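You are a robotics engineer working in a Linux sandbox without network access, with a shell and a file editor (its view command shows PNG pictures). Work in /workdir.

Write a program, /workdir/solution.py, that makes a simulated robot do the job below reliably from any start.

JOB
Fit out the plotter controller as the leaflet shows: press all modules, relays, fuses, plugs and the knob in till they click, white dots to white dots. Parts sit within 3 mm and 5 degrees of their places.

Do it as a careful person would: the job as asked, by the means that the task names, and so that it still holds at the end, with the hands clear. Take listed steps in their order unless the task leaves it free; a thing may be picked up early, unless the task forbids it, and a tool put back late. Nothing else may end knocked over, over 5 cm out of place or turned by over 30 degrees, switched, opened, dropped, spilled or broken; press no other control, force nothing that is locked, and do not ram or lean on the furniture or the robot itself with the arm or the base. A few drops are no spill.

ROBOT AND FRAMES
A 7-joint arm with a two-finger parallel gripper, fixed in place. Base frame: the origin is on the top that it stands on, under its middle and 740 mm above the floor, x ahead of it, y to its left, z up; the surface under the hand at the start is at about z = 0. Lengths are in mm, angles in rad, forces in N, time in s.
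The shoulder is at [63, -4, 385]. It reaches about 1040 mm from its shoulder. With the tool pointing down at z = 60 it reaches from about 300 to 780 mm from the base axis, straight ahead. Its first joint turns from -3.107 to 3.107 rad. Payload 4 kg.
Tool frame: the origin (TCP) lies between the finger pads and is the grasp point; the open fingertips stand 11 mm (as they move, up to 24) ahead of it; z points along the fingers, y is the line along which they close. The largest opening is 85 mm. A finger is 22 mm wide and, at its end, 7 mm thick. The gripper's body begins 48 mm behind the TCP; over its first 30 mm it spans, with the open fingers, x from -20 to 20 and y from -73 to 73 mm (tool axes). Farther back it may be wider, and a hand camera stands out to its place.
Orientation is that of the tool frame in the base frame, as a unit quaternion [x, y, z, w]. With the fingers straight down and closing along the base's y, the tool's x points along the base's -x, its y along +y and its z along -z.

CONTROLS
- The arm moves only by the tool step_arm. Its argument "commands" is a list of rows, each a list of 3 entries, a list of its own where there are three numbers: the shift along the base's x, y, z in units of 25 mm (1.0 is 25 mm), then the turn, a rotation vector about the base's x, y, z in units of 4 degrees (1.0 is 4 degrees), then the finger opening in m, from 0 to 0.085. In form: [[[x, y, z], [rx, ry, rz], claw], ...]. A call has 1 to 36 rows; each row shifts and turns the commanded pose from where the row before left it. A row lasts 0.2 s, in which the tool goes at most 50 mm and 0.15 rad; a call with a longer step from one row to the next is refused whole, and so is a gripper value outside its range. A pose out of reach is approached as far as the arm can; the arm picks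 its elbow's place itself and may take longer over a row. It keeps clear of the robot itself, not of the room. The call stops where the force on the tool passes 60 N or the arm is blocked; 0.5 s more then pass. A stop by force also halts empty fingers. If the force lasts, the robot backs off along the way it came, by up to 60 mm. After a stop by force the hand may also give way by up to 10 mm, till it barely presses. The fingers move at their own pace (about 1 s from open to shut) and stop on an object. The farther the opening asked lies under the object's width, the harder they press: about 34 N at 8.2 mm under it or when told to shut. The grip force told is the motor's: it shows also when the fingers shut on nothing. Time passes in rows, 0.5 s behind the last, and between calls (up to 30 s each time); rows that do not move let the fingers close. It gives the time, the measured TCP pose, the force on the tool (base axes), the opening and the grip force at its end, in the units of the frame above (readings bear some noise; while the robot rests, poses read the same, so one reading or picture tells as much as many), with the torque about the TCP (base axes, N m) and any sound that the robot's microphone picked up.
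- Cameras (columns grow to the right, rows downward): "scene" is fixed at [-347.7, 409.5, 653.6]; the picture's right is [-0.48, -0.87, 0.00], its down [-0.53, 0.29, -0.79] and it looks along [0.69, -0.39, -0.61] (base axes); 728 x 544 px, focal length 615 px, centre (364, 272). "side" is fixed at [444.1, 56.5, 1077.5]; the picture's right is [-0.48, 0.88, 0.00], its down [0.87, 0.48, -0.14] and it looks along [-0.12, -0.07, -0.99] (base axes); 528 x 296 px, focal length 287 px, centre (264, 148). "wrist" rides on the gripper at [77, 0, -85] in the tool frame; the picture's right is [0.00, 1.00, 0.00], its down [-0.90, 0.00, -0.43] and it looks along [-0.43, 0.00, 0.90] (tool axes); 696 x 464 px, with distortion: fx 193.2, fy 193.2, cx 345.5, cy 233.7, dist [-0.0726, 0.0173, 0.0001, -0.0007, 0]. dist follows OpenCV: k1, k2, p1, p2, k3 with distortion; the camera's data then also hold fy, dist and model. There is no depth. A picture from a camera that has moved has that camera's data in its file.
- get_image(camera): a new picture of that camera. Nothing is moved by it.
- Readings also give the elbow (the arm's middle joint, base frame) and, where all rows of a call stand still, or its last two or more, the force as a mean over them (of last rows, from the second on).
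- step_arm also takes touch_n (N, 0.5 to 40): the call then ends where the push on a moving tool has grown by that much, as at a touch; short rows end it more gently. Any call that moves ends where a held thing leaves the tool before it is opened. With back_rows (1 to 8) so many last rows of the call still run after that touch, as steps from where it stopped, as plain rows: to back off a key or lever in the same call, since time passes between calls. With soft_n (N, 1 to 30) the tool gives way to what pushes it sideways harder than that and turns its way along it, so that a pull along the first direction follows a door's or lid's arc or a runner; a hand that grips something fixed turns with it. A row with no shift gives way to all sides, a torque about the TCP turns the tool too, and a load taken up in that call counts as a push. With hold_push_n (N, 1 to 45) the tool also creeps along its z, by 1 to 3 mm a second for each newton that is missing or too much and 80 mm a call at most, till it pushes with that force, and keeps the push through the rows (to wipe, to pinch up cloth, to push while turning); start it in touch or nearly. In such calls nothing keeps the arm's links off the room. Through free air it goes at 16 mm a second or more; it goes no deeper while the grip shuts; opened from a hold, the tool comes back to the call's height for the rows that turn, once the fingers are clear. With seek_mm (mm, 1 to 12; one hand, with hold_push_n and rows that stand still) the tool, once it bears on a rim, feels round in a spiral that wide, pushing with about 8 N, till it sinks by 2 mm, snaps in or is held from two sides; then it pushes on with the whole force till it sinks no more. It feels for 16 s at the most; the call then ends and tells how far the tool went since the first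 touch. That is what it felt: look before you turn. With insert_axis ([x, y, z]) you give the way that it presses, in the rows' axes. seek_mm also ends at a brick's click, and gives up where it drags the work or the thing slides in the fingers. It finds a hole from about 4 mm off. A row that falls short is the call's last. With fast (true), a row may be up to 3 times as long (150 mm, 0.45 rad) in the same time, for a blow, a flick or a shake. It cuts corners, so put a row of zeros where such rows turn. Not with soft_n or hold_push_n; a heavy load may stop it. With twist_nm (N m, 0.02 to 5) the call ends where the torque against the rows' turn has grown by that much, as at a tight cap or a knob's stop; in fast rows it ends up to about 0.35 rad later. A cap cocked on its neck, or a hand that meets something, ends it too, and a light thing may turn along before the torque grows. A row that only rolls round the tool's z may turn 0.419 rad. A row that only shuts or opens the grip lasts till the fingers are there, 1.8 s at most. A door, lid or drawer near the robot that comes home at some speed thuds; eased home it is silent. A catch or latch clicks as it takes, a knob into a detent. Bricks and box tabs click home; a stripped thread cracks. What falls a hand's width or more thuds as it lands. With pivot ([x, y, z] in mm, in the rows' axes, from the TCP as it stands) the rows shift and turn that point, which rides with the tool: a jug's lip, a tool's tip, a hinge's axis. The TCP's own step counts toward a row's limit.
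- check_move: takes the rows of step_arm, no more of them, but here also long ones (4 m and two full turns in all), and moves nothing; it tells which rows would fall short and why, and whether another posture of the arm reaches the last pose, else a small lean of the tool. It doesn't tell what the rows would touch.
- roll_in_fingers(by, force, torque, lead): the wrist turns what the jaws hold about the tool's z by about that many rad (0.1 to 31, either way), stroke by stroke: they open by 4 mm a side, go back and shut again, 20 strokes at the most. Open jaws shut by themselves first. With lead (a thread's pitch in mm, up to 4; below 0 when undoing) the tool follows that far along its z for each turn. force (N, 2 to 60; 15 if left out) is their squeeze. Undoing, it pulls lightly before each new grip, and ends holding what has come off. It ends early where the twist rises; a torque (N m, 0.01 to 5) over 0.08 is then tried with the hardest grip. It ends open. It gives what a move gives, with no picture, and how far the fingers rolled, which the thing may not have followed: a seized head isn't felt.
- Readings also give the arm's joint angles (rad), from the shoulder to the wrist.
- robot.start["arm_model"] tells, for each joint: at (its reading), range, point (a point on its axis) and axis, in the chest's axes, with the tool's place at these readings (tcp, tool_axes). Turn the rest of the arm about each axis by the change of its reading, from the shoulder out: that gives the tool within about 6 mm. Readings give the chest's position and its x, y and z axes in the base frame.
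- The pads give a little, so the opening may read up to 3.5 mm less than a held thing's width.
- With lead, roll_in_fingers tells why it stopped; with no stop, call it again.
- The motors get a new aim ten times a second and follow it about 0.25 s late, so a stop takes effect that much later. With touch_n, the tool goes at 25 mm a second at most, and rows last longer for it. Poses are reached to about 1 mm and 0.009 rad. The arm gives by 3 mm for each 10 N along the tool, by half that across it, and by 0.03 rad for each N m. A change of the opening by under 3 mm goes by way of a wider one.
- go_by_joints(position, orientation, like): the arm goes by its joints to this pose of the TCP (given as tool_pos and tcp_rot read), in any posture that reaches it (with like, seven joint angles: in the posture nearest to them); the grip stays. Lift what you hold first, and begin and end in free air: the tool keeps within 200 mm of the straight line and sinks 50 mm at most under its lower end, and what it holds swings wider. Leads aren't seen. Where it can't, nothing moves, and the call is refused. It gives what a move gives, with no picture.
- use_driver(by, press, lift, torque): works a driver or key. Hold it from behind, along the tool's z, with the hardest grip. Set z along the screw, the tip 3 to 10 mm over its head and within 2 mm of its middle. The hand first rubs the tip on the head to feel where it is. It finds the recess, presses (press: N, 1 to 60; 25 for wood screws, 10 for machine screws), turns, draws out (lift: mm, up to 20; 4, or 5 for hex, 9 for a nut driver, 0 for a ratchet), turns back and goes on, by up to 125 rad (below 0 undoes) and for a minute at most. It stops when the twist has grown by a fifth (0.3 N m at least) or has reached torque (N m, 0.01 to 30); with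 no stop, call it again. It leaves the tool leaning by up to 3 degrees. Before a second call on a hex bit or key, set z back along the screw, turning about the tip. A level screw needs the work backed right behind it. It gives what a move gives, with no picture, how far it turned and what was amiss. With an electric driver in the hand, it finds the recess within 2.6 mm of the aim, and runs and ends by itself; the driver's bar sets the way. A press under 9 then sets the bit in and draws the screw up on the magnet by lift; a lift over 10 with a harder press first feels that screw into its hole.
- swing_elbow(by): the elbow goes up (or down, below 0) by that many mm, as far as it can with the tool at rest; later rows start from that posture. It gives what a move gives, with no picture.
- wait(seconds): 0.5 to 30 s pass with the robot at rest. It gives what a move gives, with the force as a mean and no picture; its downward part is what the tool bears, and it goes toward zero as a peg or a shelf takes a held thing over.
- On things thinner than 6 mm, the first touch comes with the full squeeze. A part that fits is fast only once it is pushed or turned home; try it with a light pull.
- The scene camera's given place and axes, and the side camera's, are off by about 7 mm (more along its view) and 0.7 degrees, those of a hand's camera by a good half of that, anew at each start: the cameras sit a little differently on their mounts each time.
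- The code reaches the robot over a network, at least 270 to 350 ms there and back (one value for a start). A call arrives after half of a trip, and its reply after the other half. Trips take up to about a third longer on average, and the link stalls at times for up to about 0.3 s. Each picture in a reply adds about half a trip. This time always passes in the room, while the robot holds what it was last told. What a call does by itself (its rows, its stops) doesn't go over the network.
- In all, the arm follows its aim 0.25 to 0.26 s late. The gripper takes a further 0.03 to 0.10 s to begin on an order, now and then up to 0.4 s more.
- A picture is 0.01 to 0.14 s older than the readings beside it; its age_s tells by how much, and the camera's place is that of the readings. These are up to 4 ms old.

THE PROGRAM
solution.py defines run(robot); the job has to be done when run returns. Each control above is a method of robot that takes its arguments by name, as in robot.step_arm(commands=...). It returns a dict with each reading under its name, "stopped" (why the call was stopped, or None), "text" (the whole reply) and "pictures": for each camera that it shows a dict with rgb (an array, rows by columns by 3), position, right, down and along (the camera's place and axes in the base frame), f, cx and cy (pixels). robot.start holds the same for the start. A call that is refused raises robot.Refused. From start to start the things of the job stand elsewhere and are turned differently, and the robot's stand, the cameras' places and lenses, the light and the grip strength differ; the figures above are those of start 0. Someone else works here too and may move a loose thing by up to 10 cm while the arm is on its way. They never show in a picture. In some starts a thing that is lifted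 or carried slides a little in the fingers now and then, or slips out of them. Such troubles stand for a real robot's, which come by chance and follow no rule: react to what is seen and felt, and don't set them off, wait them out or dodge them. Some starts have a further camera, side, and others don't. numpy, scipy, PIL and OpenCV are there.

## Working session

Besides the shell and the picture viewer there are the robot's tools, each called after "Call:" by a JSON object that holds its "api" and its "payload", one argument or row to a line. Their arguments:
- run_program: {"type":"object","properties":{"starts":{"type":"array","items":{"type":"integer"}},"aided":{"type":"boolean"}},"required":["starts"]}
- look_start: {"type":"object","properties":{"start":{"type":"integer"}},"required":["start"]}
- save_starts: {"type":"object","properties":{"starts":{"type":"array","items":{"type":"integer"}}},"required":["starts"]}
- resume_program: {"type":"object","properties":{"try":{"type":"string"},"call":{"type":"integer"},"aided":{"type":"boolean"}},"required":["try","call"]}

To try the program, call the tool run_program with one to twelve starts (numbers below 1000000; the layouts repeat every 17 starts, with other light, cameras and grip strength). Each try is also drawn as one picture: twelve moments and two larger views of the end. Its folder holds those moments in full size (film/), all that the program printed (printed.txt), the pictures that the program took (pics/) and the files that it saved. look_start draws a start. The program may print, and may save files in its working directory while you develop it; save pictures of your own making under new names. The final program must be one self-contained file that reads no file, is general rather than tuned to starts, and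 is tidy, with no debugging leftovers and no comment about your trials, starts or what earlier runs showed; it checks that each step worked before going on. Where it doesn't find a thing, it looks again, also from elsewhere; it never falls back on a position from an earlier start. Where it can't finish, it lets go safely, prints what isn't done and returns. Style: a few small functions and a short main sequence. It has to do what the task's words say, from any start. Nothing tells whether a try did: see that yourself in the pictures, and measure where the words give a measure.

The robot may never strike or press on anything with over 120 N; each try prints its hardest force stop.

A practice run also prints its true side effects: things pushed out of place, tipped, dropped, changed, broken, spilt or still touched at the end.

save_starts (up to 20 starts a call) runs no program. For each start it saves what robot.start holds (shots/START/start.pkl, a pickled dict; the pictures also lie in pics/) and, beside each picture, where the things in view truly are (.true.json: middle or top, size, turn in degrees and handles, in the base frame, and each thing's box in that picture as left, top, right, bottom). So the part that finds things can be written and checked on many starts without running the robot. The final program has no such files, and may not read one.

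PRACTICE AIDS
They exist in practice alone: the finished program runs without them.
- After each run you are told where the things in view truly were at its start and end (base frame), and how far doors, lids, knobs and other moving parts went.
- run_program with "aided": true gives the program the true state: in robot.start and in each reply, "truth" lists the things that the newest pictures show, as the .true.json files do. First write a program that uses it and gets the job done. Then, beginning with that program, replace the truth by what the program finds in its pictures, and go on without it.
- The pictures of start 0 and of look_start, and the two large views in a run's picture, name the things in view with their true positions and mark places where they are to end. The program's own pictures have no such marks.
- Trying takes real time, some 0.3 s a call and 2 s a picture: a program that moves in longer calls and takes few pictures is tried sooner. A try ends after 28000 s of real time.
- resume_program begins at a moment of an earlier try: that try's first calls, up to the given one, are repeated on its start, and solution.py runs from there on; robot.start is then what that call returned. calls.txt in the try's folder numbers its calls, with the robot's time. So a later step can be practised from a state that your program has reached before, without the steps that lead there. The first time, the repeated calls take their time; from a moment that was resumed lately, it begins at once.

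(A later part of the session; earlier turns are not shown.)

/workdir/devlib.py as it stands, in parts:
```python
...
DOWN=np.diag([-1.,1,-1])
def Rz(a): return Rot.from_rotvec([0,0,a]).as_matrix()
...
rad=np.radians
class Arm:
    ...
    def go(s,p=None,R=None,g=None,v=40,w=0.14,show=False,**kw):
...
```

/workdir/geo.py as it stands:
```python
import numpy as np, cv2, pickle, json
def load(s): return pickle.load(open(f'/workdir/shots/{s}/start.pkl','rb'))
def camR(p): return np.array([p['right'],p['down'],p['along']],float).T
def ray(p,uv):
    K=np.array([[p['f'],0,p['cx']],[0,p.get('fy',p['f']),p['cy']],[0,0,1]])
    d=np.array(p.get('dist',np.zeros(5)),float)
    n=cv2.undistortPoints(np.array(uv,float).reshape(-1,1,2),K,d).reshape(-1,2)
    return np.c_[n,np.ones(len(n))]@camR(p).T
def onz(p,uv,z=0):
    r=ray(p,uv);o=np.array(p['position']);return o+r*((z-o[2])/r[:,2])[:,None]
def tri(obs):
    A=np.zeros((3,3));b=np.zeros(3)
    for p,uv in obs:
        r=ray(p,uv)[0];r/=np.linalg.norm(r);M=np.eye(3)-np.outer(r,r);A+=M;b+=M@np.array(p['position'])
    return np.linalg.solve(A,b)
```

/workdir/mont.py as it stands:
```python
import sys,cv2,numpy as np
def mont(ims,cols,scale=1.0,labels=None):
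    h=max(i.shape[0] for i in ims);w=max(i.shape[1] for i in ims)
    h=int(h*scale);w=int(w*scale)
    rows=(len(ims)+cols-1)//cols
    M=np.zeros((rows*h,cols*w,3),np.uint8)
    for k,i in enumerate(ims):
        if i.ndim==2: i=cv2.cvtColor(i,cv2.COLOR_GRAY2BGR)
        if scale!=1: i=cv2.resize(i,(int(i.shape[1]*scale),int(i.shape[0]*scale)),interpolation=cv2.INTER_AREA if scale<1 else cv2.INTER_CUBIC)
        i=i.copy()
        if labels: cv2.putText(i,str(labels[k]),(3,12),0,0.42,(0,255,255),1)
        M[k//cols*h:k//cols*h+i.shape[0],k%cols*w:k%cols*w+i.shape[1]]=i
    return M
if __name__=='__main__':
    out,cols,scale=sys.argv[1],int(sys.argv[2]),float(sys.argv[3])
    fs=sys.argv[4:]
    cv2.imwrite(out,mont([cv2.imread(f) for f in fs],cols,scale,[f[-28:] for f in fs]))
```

Call:
{"api": "run_program", "payload": {
  "starts": [0],
  "aided": true
}}

```text
start 0: the program ran to its end; ended at 54 s after 48 calls; force stops 0; side effects: none; picture: runs/003_start0/film.png
truly, at the start (base frame, mm): controller main board middle [378.0, 95.0, 21.0], turned -45.0 degrees; purple driver module middle [285.0, 339.0, 11.0], turned -96.0 degrees; purple driver module middle [327.0, 254.0, 20.0], turned 57.0 degrees; purple driver module middle [309.0, -55.0, 11.0], turned -1.0 degrees; purple driver module middle [403.0, 233.0, 11.0], turned 6.0 degrees; green motor plug middle [254.0, -12.0, 11.0], turned -122.0 degrees; green motor plug middle [470.0, -83.0, 20.0], turned 125.0 degrees; green motor plug middle [444.0, -25.0, 6.0], turned -118.0 degrees; green motor plug middle [426.0, -147.0, 20.0], turned -123.0 degrees; orange power plug middle [423.0, -203.0, 8.0], turned -145.0 degrees; red blade fuse middle [562.0, -2.0, 13.0],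 turned 57.0 degrees; yellow blade fuse middle [585.0, -83.0, 12.0], turned 17.0 degrees; blue relay middle [689.0, 39.0, 11.0], turned 132.0 degrees; blue relay middle [684.0, -179.0, 11.0], turned 168.0 degrees; red processor module middle [207.0, 154.0, 18.0], turned 77.0 degrees; grey display module middle [54.0, 307.0, 13.0], turned 3.0 degrees
truly, at the end (base frame, mm): controller main board middle [378.0, 95.0, 21.0], turned -45.0 degrees; purple driver module middle [285.0, 339.0, 11.0], turned -96.0 degrees; purple driver module middle [327.0, 254.0, 20.0], turned 57.0 degrees; purple driver module middle [309.0, -55.0, 11.0], turned -1.0 degrees; purple driver module middle [403.0, 233.0, 11.0], turned 6.0 degrees; green motor plug middle [254.0, -12.0, 11.0], turned -122.0 degrees; green motor plug middle [470.0, -83.0, 20.0], turned 125.0 degrees; green motor plug middle [444.0, -25.0, 6.0], turned -118.0 degrees; green motor plug middle [426.0, -147.0, 20.0], turned -123.0 degrees; red blade fuse middle [562.0, -2.0, 13.0], turned 57.0 degrees; yellow blade fuse middle [585.0, -83.0, 12.0], turned 17.0 degrees; blue relay middle [689.0, 39.0, 11.0], turned 132.0 degrees; blue relay middle [684.0, -179.0, 11.0], turned 168.0 degrees; red processor module middle [207.0, 154.0, 18.0], turned 77.0 degrees; grey display module middle [54.0, 307.0, 13.0], turned 3.0 degrees; black menu knob middle [131.0, 241.0, 17.0], turned -63.0 degrees
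.831, 0.49, 2.18, 1.023, -0.935, 2.646]
go [445.2 210.2 258.7] err [0.59 0.06 0.2 ] [-0.23 -0.09 -0.12] F [0.2, 0.9, -0.4] T [0.03, 0.01, 0.01] g 85.2 0.0 None  t 29.4 [0.639, 0.375, 0.497, 2.512, 0.939, -0.688, 2.648]
go [413.4 130.4 120. ] err [ 0.75  0.35 -0.5 ] [ 0.19 -0.17 -0.08] F [-0.1, -0.5, -0.3] T [0.0, 0.02, -0.02] g 85.2 0.0 None  t 32.0 [0.852, 0.754, 0.723, 2.114, 2.232, -0.614, 1.309]
go [420.4 137.4  70. ] err [-0.42 -1.12  0.  ] [-0.15  0.06 -0.08] F [0.3, -1.1, 1.2] T [0.01, -0.02, -0.01] g 85.2 0.1 None  t 33.7 [0.78, 0.866, 0.599, 2.087, 2.108, -0.52, 1.391]
go [342.6 144.5  60. ] err [-1.35  1.41  0.8 ] [-0.17 -0.19 -0.08] F [0.4, 0.2, 0.1] T [-0.04, -0.04, 0.0] g 85.2 0.0 None  t 35.6 [0.756, 0.806, 0.375, 2.304, 1.815, -0.274, 1.613]
go [392.1 194.   60. ] err [ 0.56  0.02 -1.2 ] [ 0.19  0.45 -0.08] F [-0.2, -0.6, -0.5] T [-0.02, 0.05, -0.01] g 85.2 0.0 None  t 37.3 [0.939, 0.901, 0.604, 2.082, 2.042, -0.531, 1.288]
go [427.5  59.6  60. ] err [-0.39 -0.15  1.  ] [ 0.15 -0.06  0.03] F [1.1, 0.4, -0.3] T [0.04, 0.01, 0.0] g 85.2 0.1 None  t 39.4 [0.557, 0.873, 0.567, 2.133, 2.012, -0.478, 1.698]
go [477.  109.1  60. ] err [-0.08  0.16 -0.5 ] [-0.11 -0.04  0.03] F [0.5, 0.0, -1.0] T [0.0, -0.01, 0.0] g 85.2 0.1 None  t 41.0 [0.691, 0.949, 0.656, 1.934, 2.142, -0.627, 1.417]
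go [413.4 130.4 120. ] err [-0.15 -2.15  0.1 ] [ 0.13 -0.32 -0.08] F [-0.4, -0.7, 0.3] T [-0.02, 0.02, -0.01] g 85.2 0.0 None  t 43.0 [0.866, 0.761, 0.75, 2.119, 2.211, -0.627, 1.335]
go [413.2 128.2 120.1] err [ 0.6  0.8 -0.5] [-0.09  0.21  0.11] F [1.0, 0.9, -0.5] T [-0.01, -0.02, -0.01] g 60.5 0.0 None  t 44.4 [0.867, 0.764, 0.75, 2.115, 2.215, -0.632, 1.332]
go [413.8 129.  119.6] err [0. 0. 0.] [0. 0. 0.] F [0.1, -0.8, -0.7] T [-0.01, 0.01, 0.01] g 40.4 0.1 None  t 46.3 [0.867, 0.764, 0.75, 2.115, 2.215, -0.632, 1.332]
go [413.8 129.  119.6] err [0. 0. 0.] [0. 0. 0.] F [0.8, -0.3, -0.8] T [-0.01, 0.0, -0.01] g 30.5 0.1 None  t 48.0 [0.867, 0.764, 0.75, 2.115, 2.215, -0.632, 1.332]
go [413.8 129.  119.6] err [0. 0. 0.] [0. 0. 0.] F [0.4, 0.3, -0.8] T [0.01, -0.01, 0.01] g 20.5 0.1 None  t 49.6 [0.867, 0.764, 0.75, 2.115, 2.215, -0.632, 1.332]
go [413.8 129.  119.6] err [0. 0. 0.] [0. 0. 0.] F [0.1, -0.6, -0.8] T [0.0, 0.03, 0.0] g 10.3 0.1 None  t 51.3 [0.867, 0.764, 0.75, 2.115, 2.215, -0.632, 1.332]
go [413.8 129.  119.6] err [0. 0. 0.] [0. 0. 0.] F [-0.4, 0.4, 0.1] T [0.01, -0.05, 0.01] g 0.0 25.2 None  t 53.0 [0.867, 0.764, 0.75, 2.115, 2.215, -0.632, 1.332]
```

```bash
cd /workdir/runs/003_start0; ls -R . | head -100; head -60 printed.txt | cut -c1-400; head calls.txt
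```

```text
.:
calls.txt
film
film.png
pics
printed.txt
shot000.pkl
shot001.pkl
shot002.pkl
shot003.pkl
shot004.pkl
shot005.pkl
shot006.pkl
shot007.pkl
shot008.pkl
shot009.pkl
shot010.pkl
shot011.pkl
shot012.pkl
shot013.pkl
shot014.pkl
shot015.pkl
shot016.pkl
shot017.pkl
shot018.pkl
shot019.pkl
shot020.pkl
shot021.pkl
shot022.pkl
solution.py

./film:
00_0s.png
01_5s.png
02_12s.png
03_17s.png
04_24s.png
05_32s.png
06_32s.png
07_37s.png
08_43s.png
09_48s.png
10_53s.png
11_54s.png

./pics:
000_scene.json
000_scene.png
000_side.json
000_side.png
000_wrist.json
000_wrist.png
002_wrist.json
002_wrist.png
005_wrist.json
005_wrist.png
007_wrist.json
007_wrist.png
009_wrist.json
009_wrist.png
012_wrist.json
012_wrist.png
014_wrist.json
014_wrist.png
017_wrist.json
017_wrist.png
019_wrist.json
019_wrist.png
021_wrist.json
021_wrist.png
024_wrist.json
024_wrist.png
026_wrist.json
026_wrist.png
030_wrist.json
030_wrist.png
032_wrist.json
032_wrist.png
034_wrist.json
034_wrist.png
037_wrist.json
037_wrist.png
039_wrist.json
039_wrist.png
041_wrist.json
041_wrist.png
045_wrist.json
045_wrist.png
047_wrist.json
047_wrist.png
049_wrist.json
049_wrist.png
052_wrist.json
052_wrist.png
054_wrist.json
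054_wrist.png
056_wrist.json
056_wrist.png
/workdir/runs/003_start0 ['Refused', 'start']
time: 2.1
tool_pos: [379.3, 198.8, 329.8]
tcp_rot: [-0.382, 0.924, 0.0, 0.003]
ft_force: [-0.2, 0.3, 0.2]
torque: [0.02, -0.01, 0.03]
grip_width: 85.2
finger_force: 0.0
joint angles: [-0.089, 0.356, -0.848, 1.82, 0.3, 1.094, 3.056]
elbow: [201.7, -20.2, 782.1]
joints allow a turn about the tool's z of: [6.283, -0.873]
chest position: [0.2, 0.1, 384.7]
chest axes: [[1.0, 0.0, 0.0], [0.0, 1.0, 0.0], [0.0, 0.0, 1.0]] ['stopped', 'text', 'time', 'tool_pos', 'tcp_rot', 'ft_force', 'torque', 'grip_width', 'finger_force', 'joint angles', 'elbow', "joints allow a turn about the tool's z of", 'chest position', 'chest axes', 'truth', 'pictures'] []
taken ['stopped', 'text', 'taken', 'truth', 'pictures']
go [457.7 222.2 248.9] err [1.06 1.05 0.  ] [-0.2   0.7   0.02] F [0.2, -0.8, -1.3] T [0.02, -0.01, -0.02] g 85.2 0.0 None  t 5.3 [0.18, 0.412, -0.127, 2.447, 0.63, -0.503, 2.955]
go [456.4 386.7 276.8] err [-0.7   1.48  0.85] [ 0.04 -0.42  0.18] F [-0.6, -0.4, 1.2] T [0.0, -0.01, -0.02] g 85.2 0.1 None  t 7.7 [0.998, 0.436, 0.288, 2.19, 0.384, -0.286, 2.712]
go [539.2 300.3 276.8] err [ 0.1  -1.92 -0.65] [-0.11  0.07  0.07] F [-0.4, -0.7, 0.7] T [0.01, 0.01, 0.03] g 85.2 0.1 None  t 9.8 [0.417, 0.461, -0.009, 2.119, 0.909, -0.305, 2.508]
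go [622.  213.9 276.8] err [-0.1   0.28  0.45] [-0.11  0.07  0.07] F [0.8, -0.2, 0.7] T [0.01, 0.01, 0.02] g 85.2 0.1 None  t 11.9 [-0.01, 0.559, -0.225, 1.934, 1.559, -0.309, 2.103]
go [428.2 359.7 207.2] err [-0.28  1.33 -1.65] [ 0.08  0.08 -0.38] F [-0.8, 0.5, -0.1] T [-0.02, -0.08, -0.07] g 85.2 0.0 None  t 14.7 [1.082, 0.62, 0.407, 2.363, 0.305, -0.625, 2.737]
go [511.  273.3 207.2] err [-0.28 -1.67  0.75] [ 0.38 -0.17  0.13] F [0.1, -0.2, -0.2] T [-0.01, 0.03, 0.03] g 85.2 0.1 None  t 16.9 [0.654, 0.627, 0.374, 2.302, 0.74, -0.703, 2.674]
go [593.8 186.9 207.2] err [-0.38 -0.07 -0.35] [0.03 0.12 0.02] F [0.2, -0.7, -0.1] T [0.04, 0.0, -0.02] g 85.2 0.1 None  t 19.0 [0.335, 0.679, 0.344, 2.098, 1.15, -0.712, 2.487]
go [407.  339.4 155. ] err [0.59 1.11 2.15] [-0.39 -0.21  0.07] F [-0.4, 0.4, 0.3] T [0.01, -0.02, -0.03] g 85.2 0.0 None  t 21.6 [1.087, 0.791, 0.414, 2.463, 0.241, -0.881, 2.772]
go [489.8 253.  155. ] err [ 1.09  0.31 -1.15] [ 0.22 -0.07  0.06] F [-0.1, -0.3, 0.1] T [0.0, -0.03, -0.03] g 85.2 0.0 None  t 24.5 [0.688, 0.813, 0.463, 2.389, 0.653, -0.963, 2.77]
go [572.6 166.6 155. ] err [-0.11 -0.99  0.25] [-0.05  0.21  0.13] F [0.6, 0.7, 0.9] T [-0.03, -0.03, 0.0] g 85.2 0.0 None  t 26.4 [0.387, 0.831, 0.49, 2.18, 1.023, -0.935, 2.646]
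go [445.2 210.2 258.7] err [0.59 0.06 0.2 ] [-0.23 -0.09 -0.12] F [0.2, 0.9, -0.4] T [0.03, 0.01, 0.01] g 85.2 0.0 None  t 29.4 [0.639, 0.375, 0.497, 2.512, 0.939, -0.688, 2.648]
go [413.4 130.4 120. ] err [ 0.75  0.35 -0.5 ] [ 0.19 -0.17 -0.08] F [-0.1, -0.5, -0.3] T [0.0, 0.02, -0.02] g 85.2 0.0 None  t 32.0 [0.852, 0.754, 0.723, 2.114, 2.232, -0.614, 1.309]
go [420.4 137.4  70. ] err [-0.42 -1.12  0.  ] [-0.15  0.06 -0.08] F [0.3, -1.1, 1.2] T [0.01, -0.02, -0.01] g 85.2 0.1 None  t 33.7 [0.78, 0.866, 0.599, 2.087, 2.108, -0.52, 1.391]
go [342.6 144.5  60. ] err [-1.35  1.41  0.8 ] [-0.17 -0.19 -0.08] F [0.4, 0.2, 0.1] T [-0.04, -0.04, 0.0] g 85.2 0.0 None  t 35.6 [0.756, 0.806, 0.375, 2.304, 1.815, -0.274, 1.613]
go [392.1 194.   60. ] err [ 0.56  0.02 -1.2 ] [ 0.19  0.45 -0.08] F [-0.2, -0.6, -0.5] T [-0.02, 0.05, -0.01] g 85.2 0.0 None  t 37.3 [0.939, 0.901, 0.604, 2.082, 2.042, -0.531, 1.288]
go [427.5  59.6  60. ] err [-0.39 -0.15  1.  ] [ 0.15 -0.06  0.03] F [1.1, 0.4, -0.3] T [0.04, 0.01, 0.0] g 85.2 0.1 None  t 39.4 [0.557, 0.873, 0.567, 2.133, 2.012, -0.478, 1.698]
go [477.  109.1  60. ] err [-0.08  0.16 -0.5 ] [-0.11 -0.04  0.03] F [0.5, 0.0, -1.0] T [0.0, -0.01, 0.0] g 85.2 0.1 None  t 41.0 [0.691, 0.949, 0.656, 1.934, 2.142, -0.627, 1.417]
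go [413.4 130.4 120. ] err [-0.15 -2.15  0.1 ] [ 0.13 -0.32 -0.08] F [-0.4, -0.7, 0.3] T [-0.02, 0.02, -0.01] g 85.2 0.0 None  t 43.0 [0.866, 0.761, 0.75, 2.119, 2.211, -0.627, 1.335]
go [413.2 128.2 120.1] err [ 0.6  0.8 -0.5] [-0.09  0.21  0.11] F [1.0, 0.9, -0.5] T [-0.01, -0.02, -0.01] g 60.5 0.0 None  t 44.4 [0.867, 0.764, 0.75, 2.115, 2.215, -0.632, 1.332]
go [413.8 129.  119.6] err [0. 0. 0.] [0. 0. 0.] F [0.1, -0.8, -0.7] T [-0.01, 0.01, 0.01] g 40.4 0.1 None  t 46.3 [0.867, 0.764, 0.75, 2.115, 2.215, -0.632, 1.332]
go [413.8 129.  119.6] err [0. 0. 0.] [0. 0. 0.] F [0.8, -0.3, -0.8] T [-0.01, 0.0, -0.01] g 30.5 0.1 None  t 48.0 [0.867, 0.764, 0.75, 2.115, 2.215, -0.632, 1.332]
go [413.8 129.  119.6] err [0. 0. 0.] [0. 0. 0.] F [0.4, 0.3, -0.8] T [0.01, -0.01, 0.01] g 20.5 0.1 None  t 49.6 [0.867, 0.764, 0.75, 2.115, 2.215, -0.632, 1.332]
go [413.8 129.  119.6] err [0. 0. 0.] [0. 0. 0.] F [0.1, -0.6, -0.8] T [0.0, 0.03, 0.0] g 10.3 0.1 None  t 51.3 [0.867, 0.764, 0.75, 2.115, 2.215, -0.632, 1.332]
go [413.8 129.  119.6] err [0. 0. 0.] [0. 0. 0.] F [-0.4, 0.4, 0.1] T [0.01, -0.05, 0.01] g 0.0 25.2 None  t 53.0 [0.867, 0.764, 0.75, 2.115, 2.215, -0.632, 1.332]
1 2.1 s step_arm
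2 2.4 s get_image
3 5.3 s step_arm
4 5.6 s get_image
5 7.7 s step_arm
6 8.0 s get_image
7 9.8 s step_arm
8 10.1 s get_image
9 11.9 s step_arm
10 12.2 s get_image
```

View /workdir/runs/003_start0/film.png

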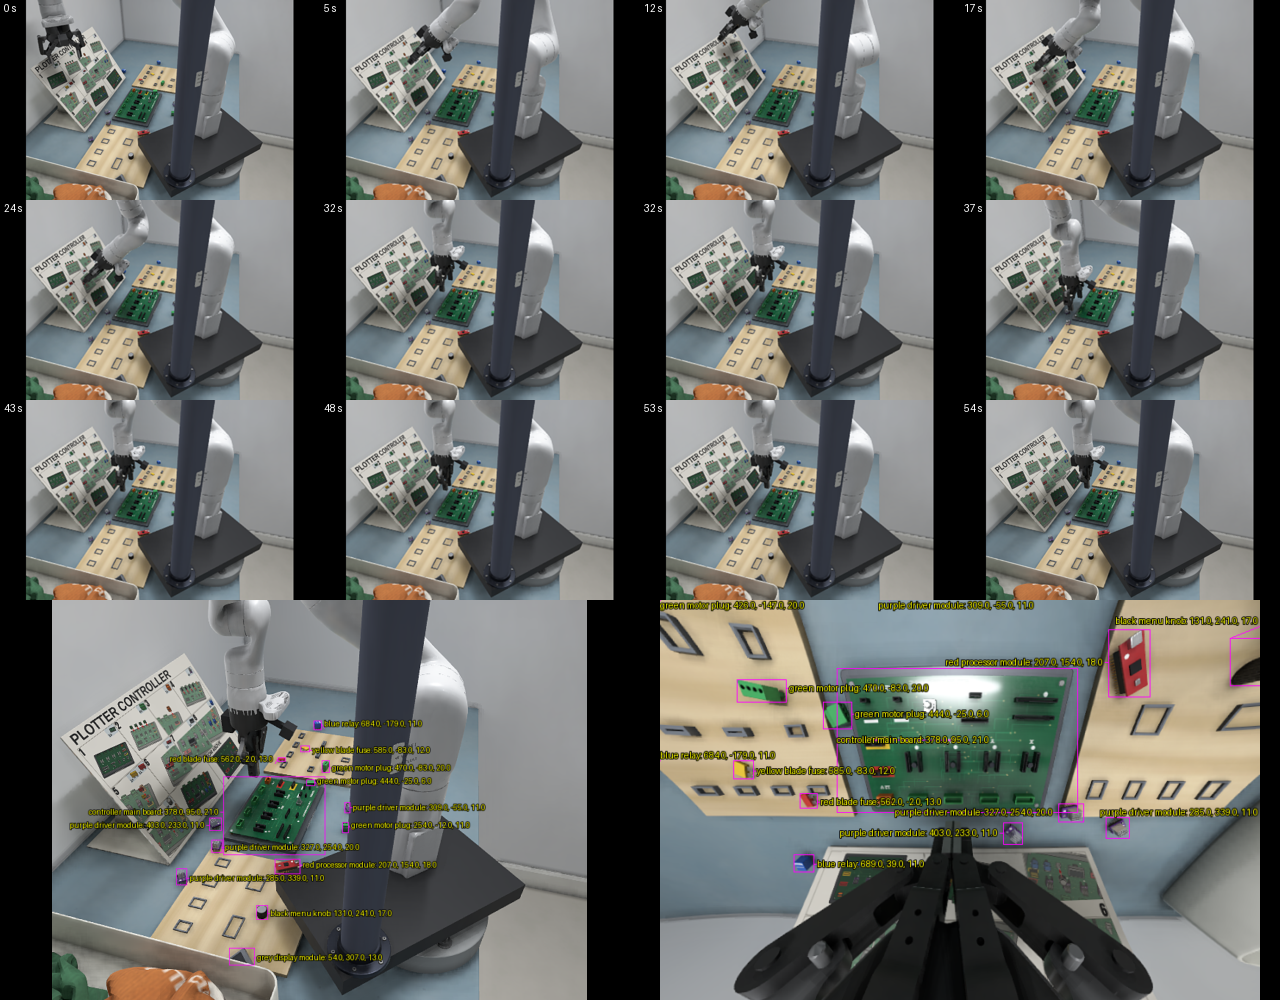

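```bash
cd /workdir; cat >> geo.py <<'E'
def proj(p,X):
    X=np.array(X,float);c=(X-np.array(p['position']))@camR(p)
    x=c[...,0]/c[...,2];y=c[...,1]/c[...,2];k1,k2,p1,p2,k3=p.get('dist',np.zeros(5));r=x*x+y*y;s=1+k1*r+k2*r*r
    return np.stack([p['cx']+p['f']*(x*s+2*p1*x*y+p2*(r+2*x*x)),p['cy']+p.get('fy',p['f'])*(y*s+p1*(r+2*y*y)+2*p2*x*y)],-1)
def rect(p,c,u,v,w,h,s):
    a,b=np.meshgrid((np.arange(int(w*s))+.5)/s-w/2,h/2-(np.arange(int(h*s))+.5)/s)
    X=np.array(c)+a[...,None]*np.array(u)+b[...,None]*np.array(v)
    m=proj(p,X).astype(np.float32)
    return cv2.remap(np.ascontiguousarray(p['rgb'][...,::-1]),m[...,0],m[...,1],cv2.INTER_LANCZOS4)
def shot(run,n,cam='wrist'):
    import glob
    return pickle.load(open(glob.glob(f'/workdir/runs/{run:03d}_*/shot{n:03d}*.pkl')[0],'rb'))['pictures'][cam]
E
python3 -c "
from geo import *
from mont import mont
c=np.array([518,280,133.]);n=np.array([-.72*.87,-.69*.87,.49]);u=np.array([.69,-.72,0]);v=np.array([.72*.49,.69*.49,.87])
cv2.imwrite('tmp/a.png',rect(shot(3,1),c,u,v,400,340,3))
ims=[];k=2
for dv in (140,60,0):
  for du in (-120,0,120):
    ims.append(rect(shot(3,k),c+u*du+v*(dv-75),u,v,180,130,3.3));k+=1
cv2.imwrite('tmp/b.png',mont(ims,3))
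"
```

```text
(no output)
```

View /workdir/tmp/b.png

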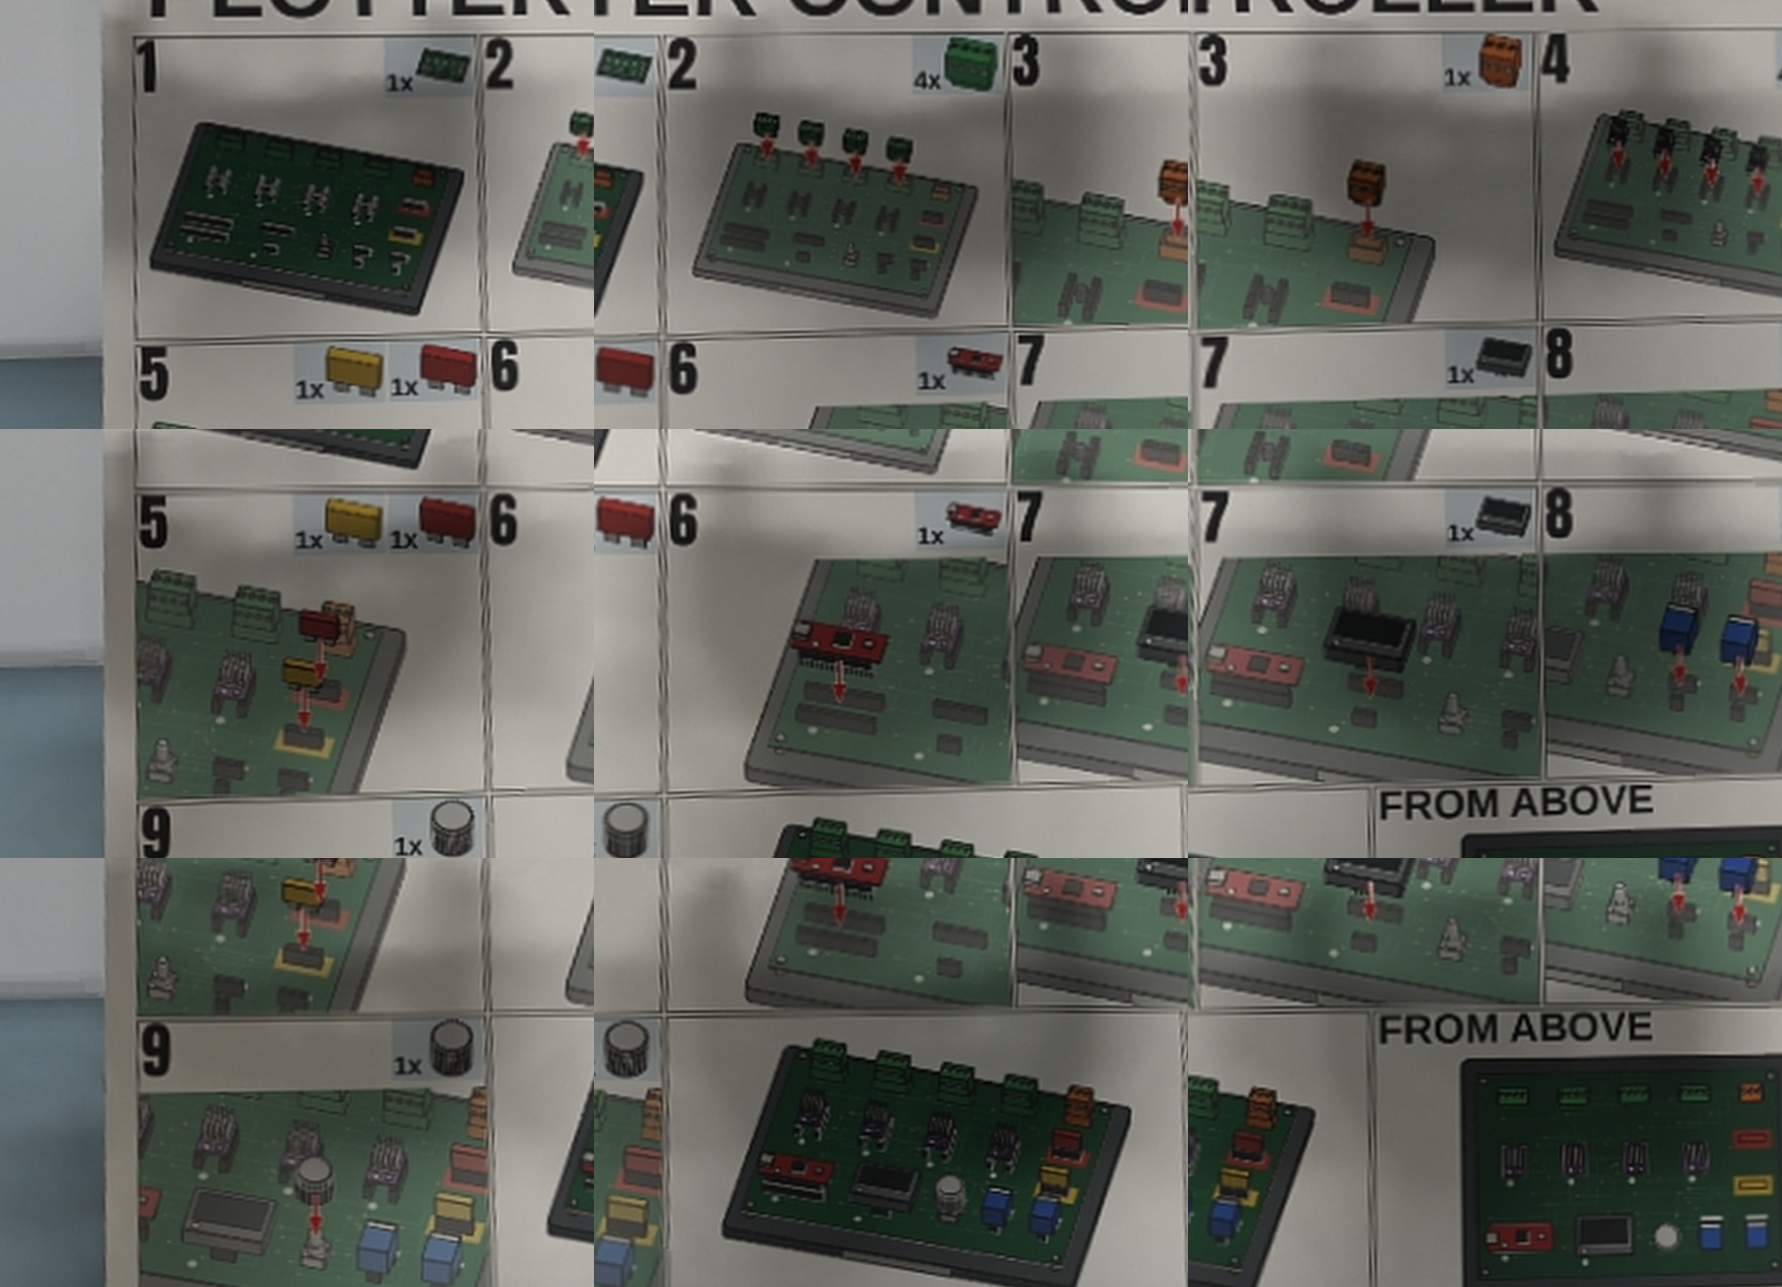

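```bash
cd /workdir; python3 -c "
from geo import *
from mont import mont
b=np.array([378,95,15.]);f=np.array([.707,.707,0]);u=np.array([.707,-.707,0])
cv2.imwrite('tmp/a.png',rect(shot(3,12),b,u,f,250,180,5.5))
cv2.imwrite('tmp/b.png',mont([shot(3,k)['rgb'][:330,100:600,::-1] for k in (13,14,15,16)],2,1.8))
"
```

```text
(no output)
```

View /workdir/tmp/a.png

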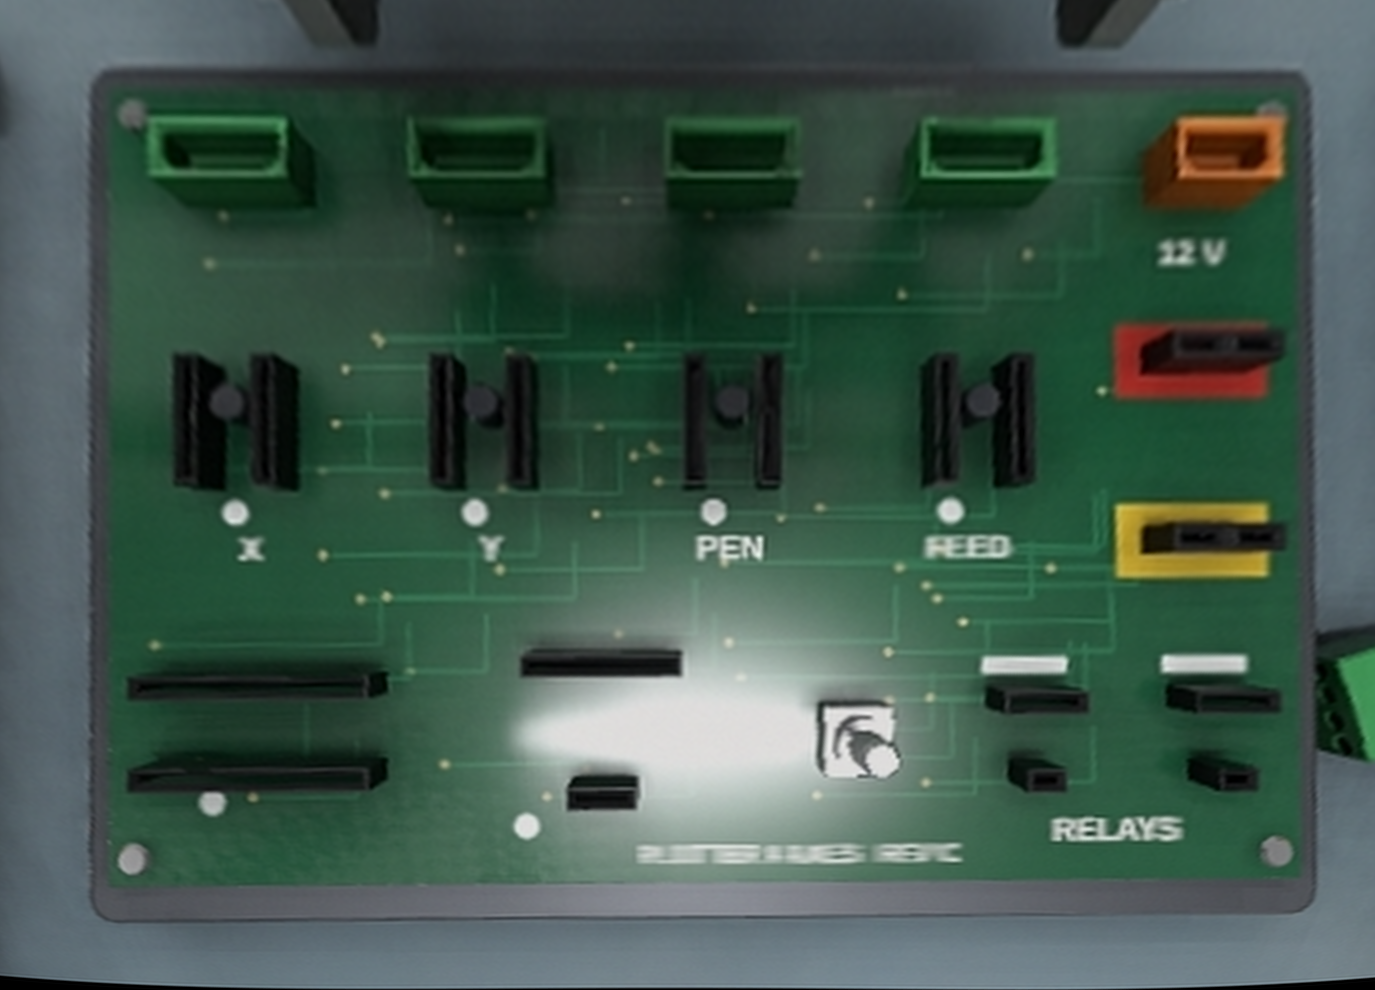

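View /workdir/tmp/b.png

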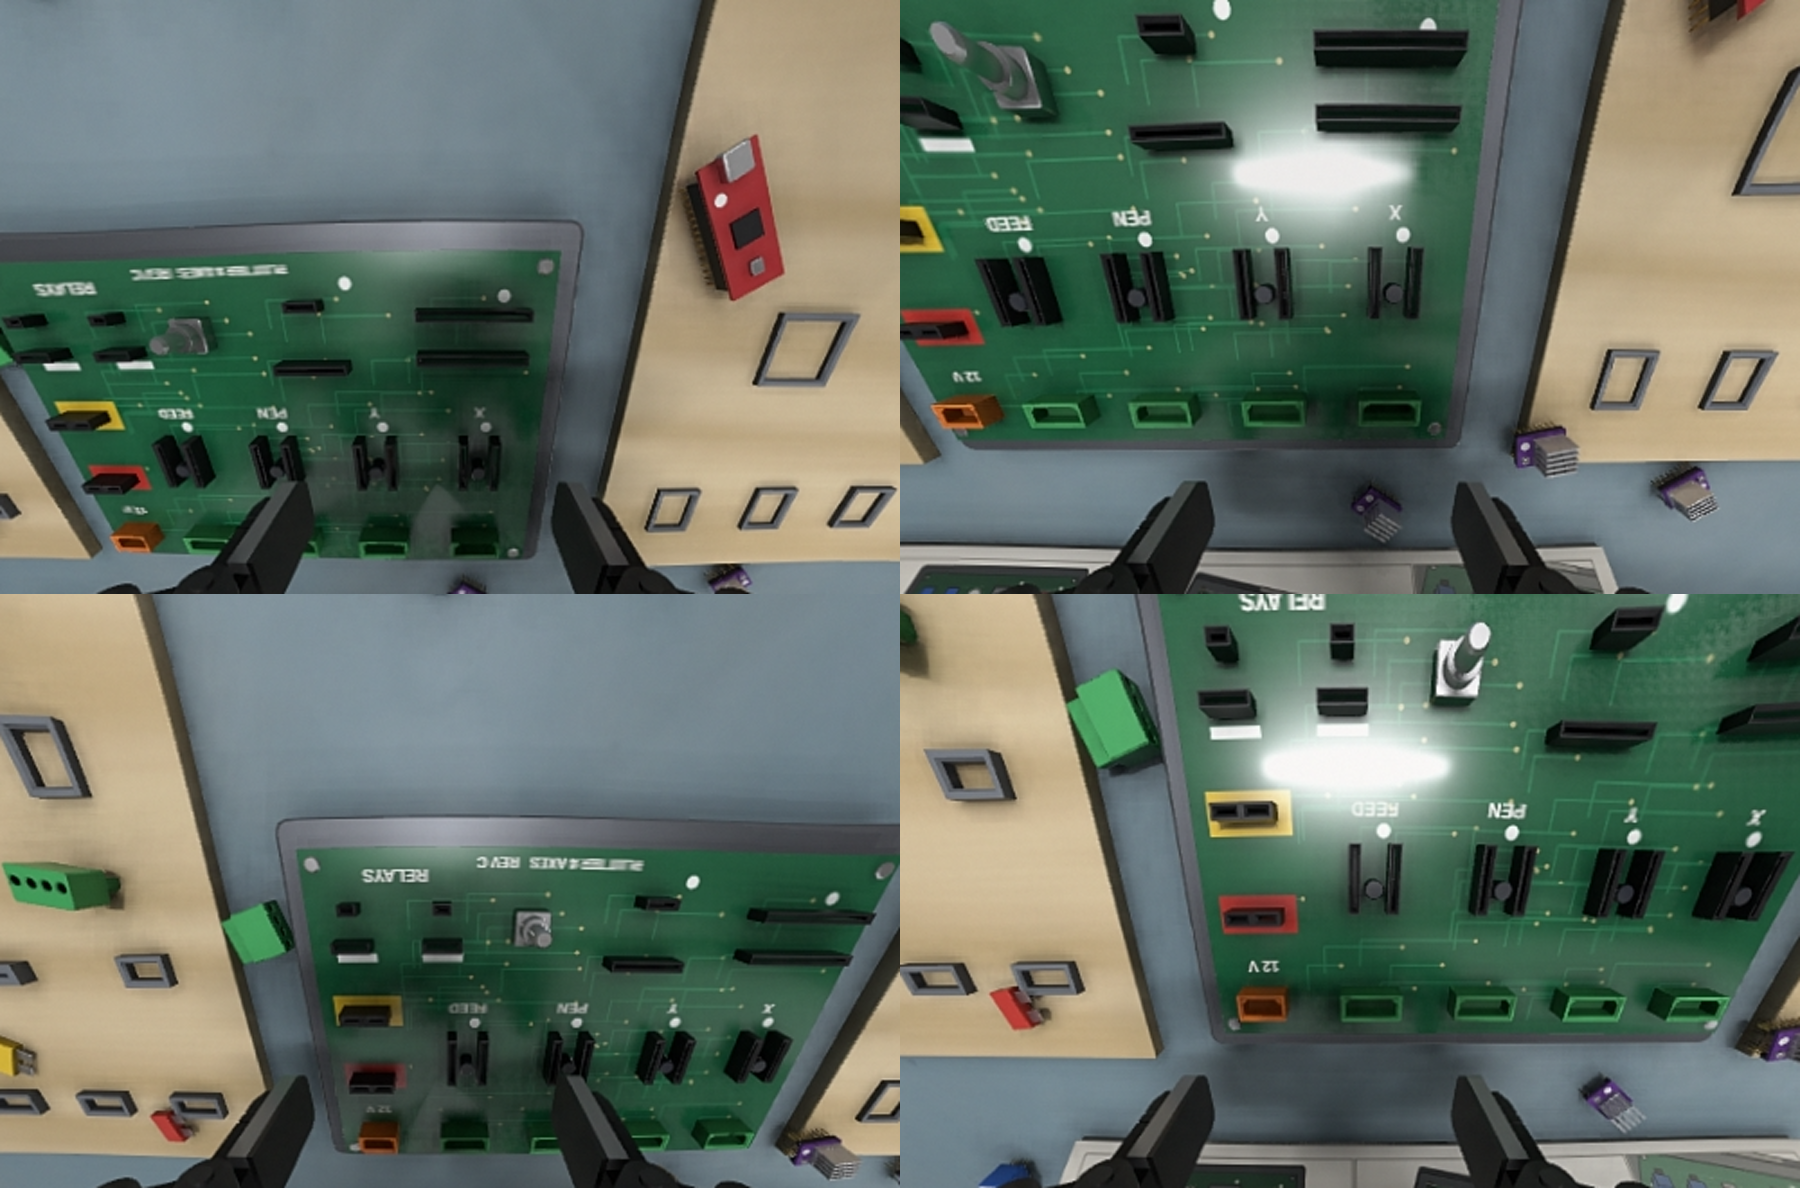

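```bash
cd /workdir; cat > kin.py <<'E'
from geo import *
from scipy.spatial.transform import Rotation as Rot
np.set_printoptions(precision=3,suppress=True,linewidth=170)
def fk(m,q,chest=(0,0,384.8)):
    R=np.eye(3);t=np.zeros(3);P=[];A=[]
    for i in range(7):
        p=R@m['point'][i]+t;a=R@m['axis'][i];P.append(p+chest);A.append(a)
        Q=Rot.from_rotvec(a*(q[i]-m['at'][i])).as_matrix();R=Q@R;t=Q@(t-p)+p
    return R@m['tcp']+t+chest,R@np.array(m['tool_axes']).T,np.array(P),np.array(A)
if __name__=='__main__':
    for s in (0,1,8):
        m=load(s)['arm_model'];print(*fk(m,np.zeros(7)),sep='\n')
    m=load(0)['arm_model']
    print(fk(m,[0.867, 0.764, 0.75, 2.115, 2.215, -0.632, 1.332])[:2])
    for s in range(17):
        d=load(s);print(s,fk(m,d['arm_model']['at'])[0]-d['tool_pos'],d['pictures']['scene']['position'],d['pictures']['scene']['along'],d['pictures']['side']['position'])
E
python3 kin.py
```

```text
[  59.995    1.451 1429.533]
[[-1.  0.  0.]
 [-0. -1.  0.]
 [ 0.  0.  1.]]
[[  60.       0.     256.5  ]
 [  59.99    -5.408  384.8  ]
 [  59.994  -11.743  595.182]
 [  59.93    -5.32   805.603]
 [  59.928    1.058 1014.078]
 [  59.898    1.212 1120.033]
 [  59.98     1.439 1287.533]]
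[[ 0.  0.  1.]
 [ 0.  1.  0.]
 [ 0. -0. -1.]
 [-0.  1. -0.]
 [-0. -0. -1.]
 [-0.  1. -0.]
 [-0. -0. -1.]]
[  59.903    1.399 1429.431]
[[-1.  0.  0.]
 [-0. -1.  0.]
 [ 0.  0.  1.]]
[[  60.       0.     256.5  ]
 [  60.041   -5.423  384.8  ]
 [  59.936  -11.786  595.201]
 [  59.925   -5.377  805.579]
 [  59.92     1.046 1014.045]
 [  59.964    1.196 1119.931]
 [  59.91     1.409 1287.431]]
[[ 0.  0.  1.]
 [ 0.  1.  0.]
 [-0.  0. -1.]
 [-0.  1.  0.]
 [-0. -0. -1.]
 [ 0.  1. -0.]
 [-0. -0. -1.]]
[  59.917    1.394 1429.437]
[[-1. -0.  0.]
 [ 0. -1.  0.]
 [ 0.  0.  1.]]
[[  60.       0.     256.5  ]
 [  60.024   -5.353  384.8  ]
 [  60.018  -11.75   595.154]
 [  60.006   -5.309  805.598]
 [  60.073    1.061 1014.054]
 [  60.001    1.198 1119.935]
 [  59.963    1.379 1287.436]]
[[ 0.  0.  1.]
 [ 0.  1.  0.]
 [-0. -0. -1.]
 [ 0.  1. -0.]
 [ 0. -0. -1.]
 [ 0.  1. -0.]
 [-0. -0. -1.]]
(array([413.122, 129.078, 119.406]), array([[-0.707, -0.708,  0.001],
       [-0.708,  0.707,  0.001],
       [-0.001,  0.   , -1.   ]]))
0 [-0.1 -0.1  0.2] [-347.7  409.5  653.6] [ 0.695 -0.385 -0.608] [ 444.1   56.5 1077.5]
1 [0.127 0.171 0.136] [ 335.9 -346.7 1063.4] [ 0.013  0.048 -0.999] [1054.7   87.3  359.7]
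2 [-0.028 -0.15   0.171] [-103.9  825.6  915. ] [ 0.32  -0.461 -0.828] [ 348.7 -149.7  935.7]
3 [0.088 0.188 0.106] [1038.7  370.2  651.4] [-0.617 -0.569 -0.544] [ 443.  -263.2 1074.4]
4 [0.031 0.229 0.124] [ 390.6  119.9 1080. ] [ 0.029 -0.282 -0.959] [1049.8  320.4  697.5]
5 [ 0.109 -0.011  0.162] [ 557.5   33.8 1070.8] [-0.204  0.    -0.979] [408.7 681.  752.4]
6 [-0.038  0.106  0.186] [ 585.9 -390.9 1011.9] [-0.214  0.163 -0.963] [936.1 256.7 661. ]
7 [-0.008  0.008 -0.034] [-282.4  876.5  459.8] [ 0.559 -0.735 -0.384] [ 379.8 1048.6  459.6]
8 [0.079 0.295 0.109] [ 294.7  -25.9 1040.3] [ 0.025  0.343 -0.939] [859.2 190.  902.1]
9 [ 0.009 -0.145  0.127] [  73.2  532.3 1118.2] [ 0.059 -0.054 -0.997] [-195.2  981.5  826.6]
10 [0.119 0.099 0.071] [ 339.7 -580.   975.1] [ 0.132  0.593 -0.795] [-199.9  514.7  817.1]
11 [-0.142 -0.013  0.048] [  64.7  338.6 1056.5] [ 0.173 -0.132 -0.976] [-50.8 884.1 638.8]
12 [-0.096  0.194  0.092] [ 574.2   18.9 1017.4] [-0.104 -0.264 -0.959] [ -58.8 -122.2  887.1]
13 [0.314 0.026 0.178] [-330.2 1129.3  378.7] [ 0.703 -0.653 -0.283] [ -76.  1479.6  830.1]
14 [ 0.097 -0.251  0.294] [-257.8 1155.7  640.4] [ 0.389 -0.757 -0.525] [ 242.3 -167.   945.3]
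15 [ 0.137  0.133 -0.065] [431.7 687.4 744.6] [-0.125 -0.771 -0.624] [1068.8  485.3 1066. ]
16 [-0.258 -0.07   0.039] [ 389.6   73.8 1072.1] [ 0.065 -0.033 -0.997] [668.6 756.4 751. ]
```

```bash
cd /workdir; cat > body.py <<'E'
def run(robot):
    a=Arm(robot)
    p=np.array([20,700,290.]);c=np.array([-330.2,1129.3])
    y0=np.degrees(np.arctan2(*(c-p[:2])[::-1]))
    print(y0)
    for y,g in ((y0-180,85),(y0-90,85),(y0-45,85),(y0,85),(y0,40),(y0,20),(y0,0),(y0+90,20)):
        r=a.go(p,Rz(rad(y))@DOWN,g=g);pickle.dump(r,open(f'state{a.n}.pkl','wb'));a.shot(cam='scene')
    print(robot.check_move(commands=[[[0,8,0],[0,0,0],0.02]]))
    print(robot.check_move(commands=[[[0,-1,0],[0,0,0],0.02]]))
    print(robot.check_move(commands=[[[2,-22,-10],[0,0,0],0.02]]))
    print(robot.wait(seconds=0.5))
E
cat devlib.py body.py > solution.py
```

```text
(no output)
```

Call:
{"api": "run_program", "payload": {
  "starts": [13],
  "aided": true
}}

```text
start 13: the program ran to its end; ended at 26 s after 20 calls; force stops 0; side effects: none; picture: runs/004_start13/film.png
truly, at the start (base frame, mm): controller main board middle [348.0, 458.0, 21.0], turned -89.0 degrees; purple driver module middle [91.0, 600.0, 11.0], turned -137.0 degrees; purple driver module middle [546.0, 758.0, 11.0], turned 133.0 degrees; purple driver module middle [170.0, 780.0, 11.0], turned -83.0 degrees; purple driver module middle [348.0, 625.0, 20.0], turned -152.0 degrees; green motor plug middle [360.0, 44.0, 11.0], turned 117.0 degrees; green motor plug middle [511.0, 142.0, 11.0], turned 15.0 degrees; green motor plug middle [218.0, 316.0, 11.0], turned -27.0 degrees; green motor plug middle [219.0, 192.0, 20.0], turned 75.0 degrees; red blade fuse middle [338.0,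 281.0, 12.0], turned 18.0 degrees; yellow blade fuse middle [249.0, 246.0, 13.0], turned 76.0 degrees; blue relay middle [230.0, 536.0, 11.0], turned -20.0 degrees; blue relay middle [169.0, 524.0, 11.0], turned 90.0 degrees; red processor module middle [229.0, 623.0, 18.0], turned 62.0 degrees; grey display module middle [296.0, 637.0, 17.0], turned 26.0 degrees; black menu knob middle [201.0, 702.0, 17.0], turned -49.0 degrees
truly, at the end (base frame, mm): controller main board middle [348.0, 458.0, 21.0], turned -89.0 degrees; purple driver module middle [91.0, 600.0, 11.0], turned -137.0 degrees; purple driver module middle [546.0, 758.0, 11.0], turned 133.0 degrees; purple driver module middle [170.0, 780.0, 11.0], turned -83.0 degrees; purple driver module middle [348.0, 625.0, 20.0], turned -152.0 degrees; green motor plug middle [360.0, 44.0, 11.0], turned 117.0 degrees; green motor plug middle [511.0, 142.0, 11.0], turned 15.0 degrees; green motor plug middle [218.0, 316.0, 11.0], turned -27.0 degrees; green motor plug middle [219.0, 192.0, 20.0], turned 75.0 degrees; red blade fuse middle [338.0, 281.0, 12.0], turned 18.0 degrees; yellow blade fuse middle [249.0, 246.0, 13.0], turned 76.0 degrees; blue relay middle [230.0, 536.0, 11.0], turned -20.0 degrees; blue relay middle [169.0, 524.0, 11.0], turned 90.0 degrees; red processor module middle [229.0, 623.0, 18.0], turned 62.0 degrees; grey display module middle [296.0, 637.0, 17.0], turned 26.0 degrees; black menu knob middle [201.0, 702.0, 17.0], turned -49.0 degrees
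es': [1.485, 1.318, -1.773, 0.377, 1.67, 1.862, 3.065], 'elbow': [108.5, 401.9, 493.1], 'chest position': [0.1, 0.0, 384.7], 'chest axes': [[1.0, 0.0, 0.0], [0.0, 1.0, 0.0], [0.0, 0.0, 1.0]], 'truth': [{'name': 'controller main board', 'centre': [348.0, 458.0, 21.0], 'size': [230.0, 160.0, 42.0], 'yaw': -89.0, 'tilt': 0, 'foot_top_z': [0.0, 42.0]}, {'name': 'purple driver module', 'centre': [91.0, 600.0, 11.0], 'size': [15.0, 21.0, 22.0], 'yaw': -137.0, 'tilt': 0, 'foot_top_z': [0.0, 22.0]}, {'name': 'purple driver module', 'centre': [546.0, 758.0, 11.0], 'size': [15.0, 21.0, 22.0], 'yaw': 133.0, 'tilt': 0, 'foot_top_z': [0.0, 22.0]}, {'name': 'purple driver module', 'centre': [170.0, 780.0, 11.0], 'size': [15.0, 21.0, 22.0], 'yaw': -83.0, 'tilt': 0, 'foot_top_z': [0.0, 22.0]}, {'name': 'purple driver module', 'centre': [348.0, 625.0, 20.0], 'size': [15.0, 21.0, 22.0], 'yaw': -152.0, 'tilt': 0, 'foot_top_z': [9.0, 31.0]}, {'name': 'green motor plug', 'centre': [360.0, 44.0, 11.0], 'size': [20.0, 12.0, 22.0], 'yaw': 117.0, 'tilt': 0, 'foot_top_z': [0.0, 22.0]}, {'name': 'green motor plug', 'centre': [511.0, 142.0, 11.0], 'size': [20.0, 12.0, 22.0], 'yaw': 15.0, 'tilt': 0, 'foot_top_z': [0.0, 22.0]}, {'name': 'green motor plug', 'centre': [218.0, 316.0, 11.0], 'size': [20.0, 12.0, 22.0], 'yaw': -27.0, 'tilt': 0, 'foot_top_z': [0.0, 22.0]}, {'name': 'green motor plug', 'centre': [219.0, 192.0, 20.0], 'size': [20.0, 12.0, 22.0], 'yaw': 75.0, 'tilt': 0, 'foot_top_z': [9.0, 31.0]}, {'name': 'red blade fuse', 'centre': [338.0, 281.0, 12.0], 'size': [19.0, 5.0, 19.0], 'yaw': 18.0, 'tilt': 90, 'foot_top_z': [9.0, 14.0]}, {'name': 'yellow blade fuse', 'centre': [249.0, 246.0, 13.0], 'size': [19.0, 5.0, 19.0], 'yaw': 76.0, 'tilt': 98, 'foot_top_z': [9.0, 17.0]}, {'name': 'blue relay',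 'centre': [230.0, 536.0, 11.0], 'size': [15.0, 19.0, 22.0], 'yaw': -20.0, 'tilt': 0, 'foot_top_z': [0.0, 22.0]}, {'name': 'blue relay', 'centre': [169.0, 524.0, 11.0], 'size': [15.0, 19.0, 22.0], 'yaw': 90.0, 'tilt': 0, 'foot_top_z': [0.0, 22.0]}, {'name': 'red processor module', 'centre': [229.0, 623.0, 18.0], 'size': [46.0, 18.0, 18.0], 'yaw': 62.0, 'tilt': 0, 'foot_top_z': [9.0, 27.0]}, {'name': 'grey display module', 'centre': [296.0, 637.0, 17.0], 'size': [40.0, 28.0, 16.0], 'yaw': 26.0, 'tilt': 0, 'foot_top_z': [9.0, 25.0]}, {'name': 'black menu knob', 'centre': [201.0, 702.0, 17.0], 'size': [18.0, 18.0, 16.0], 'yaw': -49.0, 'tilt': 0, 'foot_top_z': [9.0, 25.0]}], 'pictures': {}}
```

Call:
{"api": "save_starts", "payload": {
  "starts": [17,18,34]
}}

```text
shots/17: start.pkl, pics/000_scene.true.json, pics/000_wrist.true.json, pics/000_side.true.json
shots/18: start.pkl, pics/000_scene.true.json, pics/000_wrist.true.json, pics/000_side.true.json
shots/34: start.pkl, pics/000_scene.true.json, pics/000_wrist.true.json, pics/000_side.true.json
```

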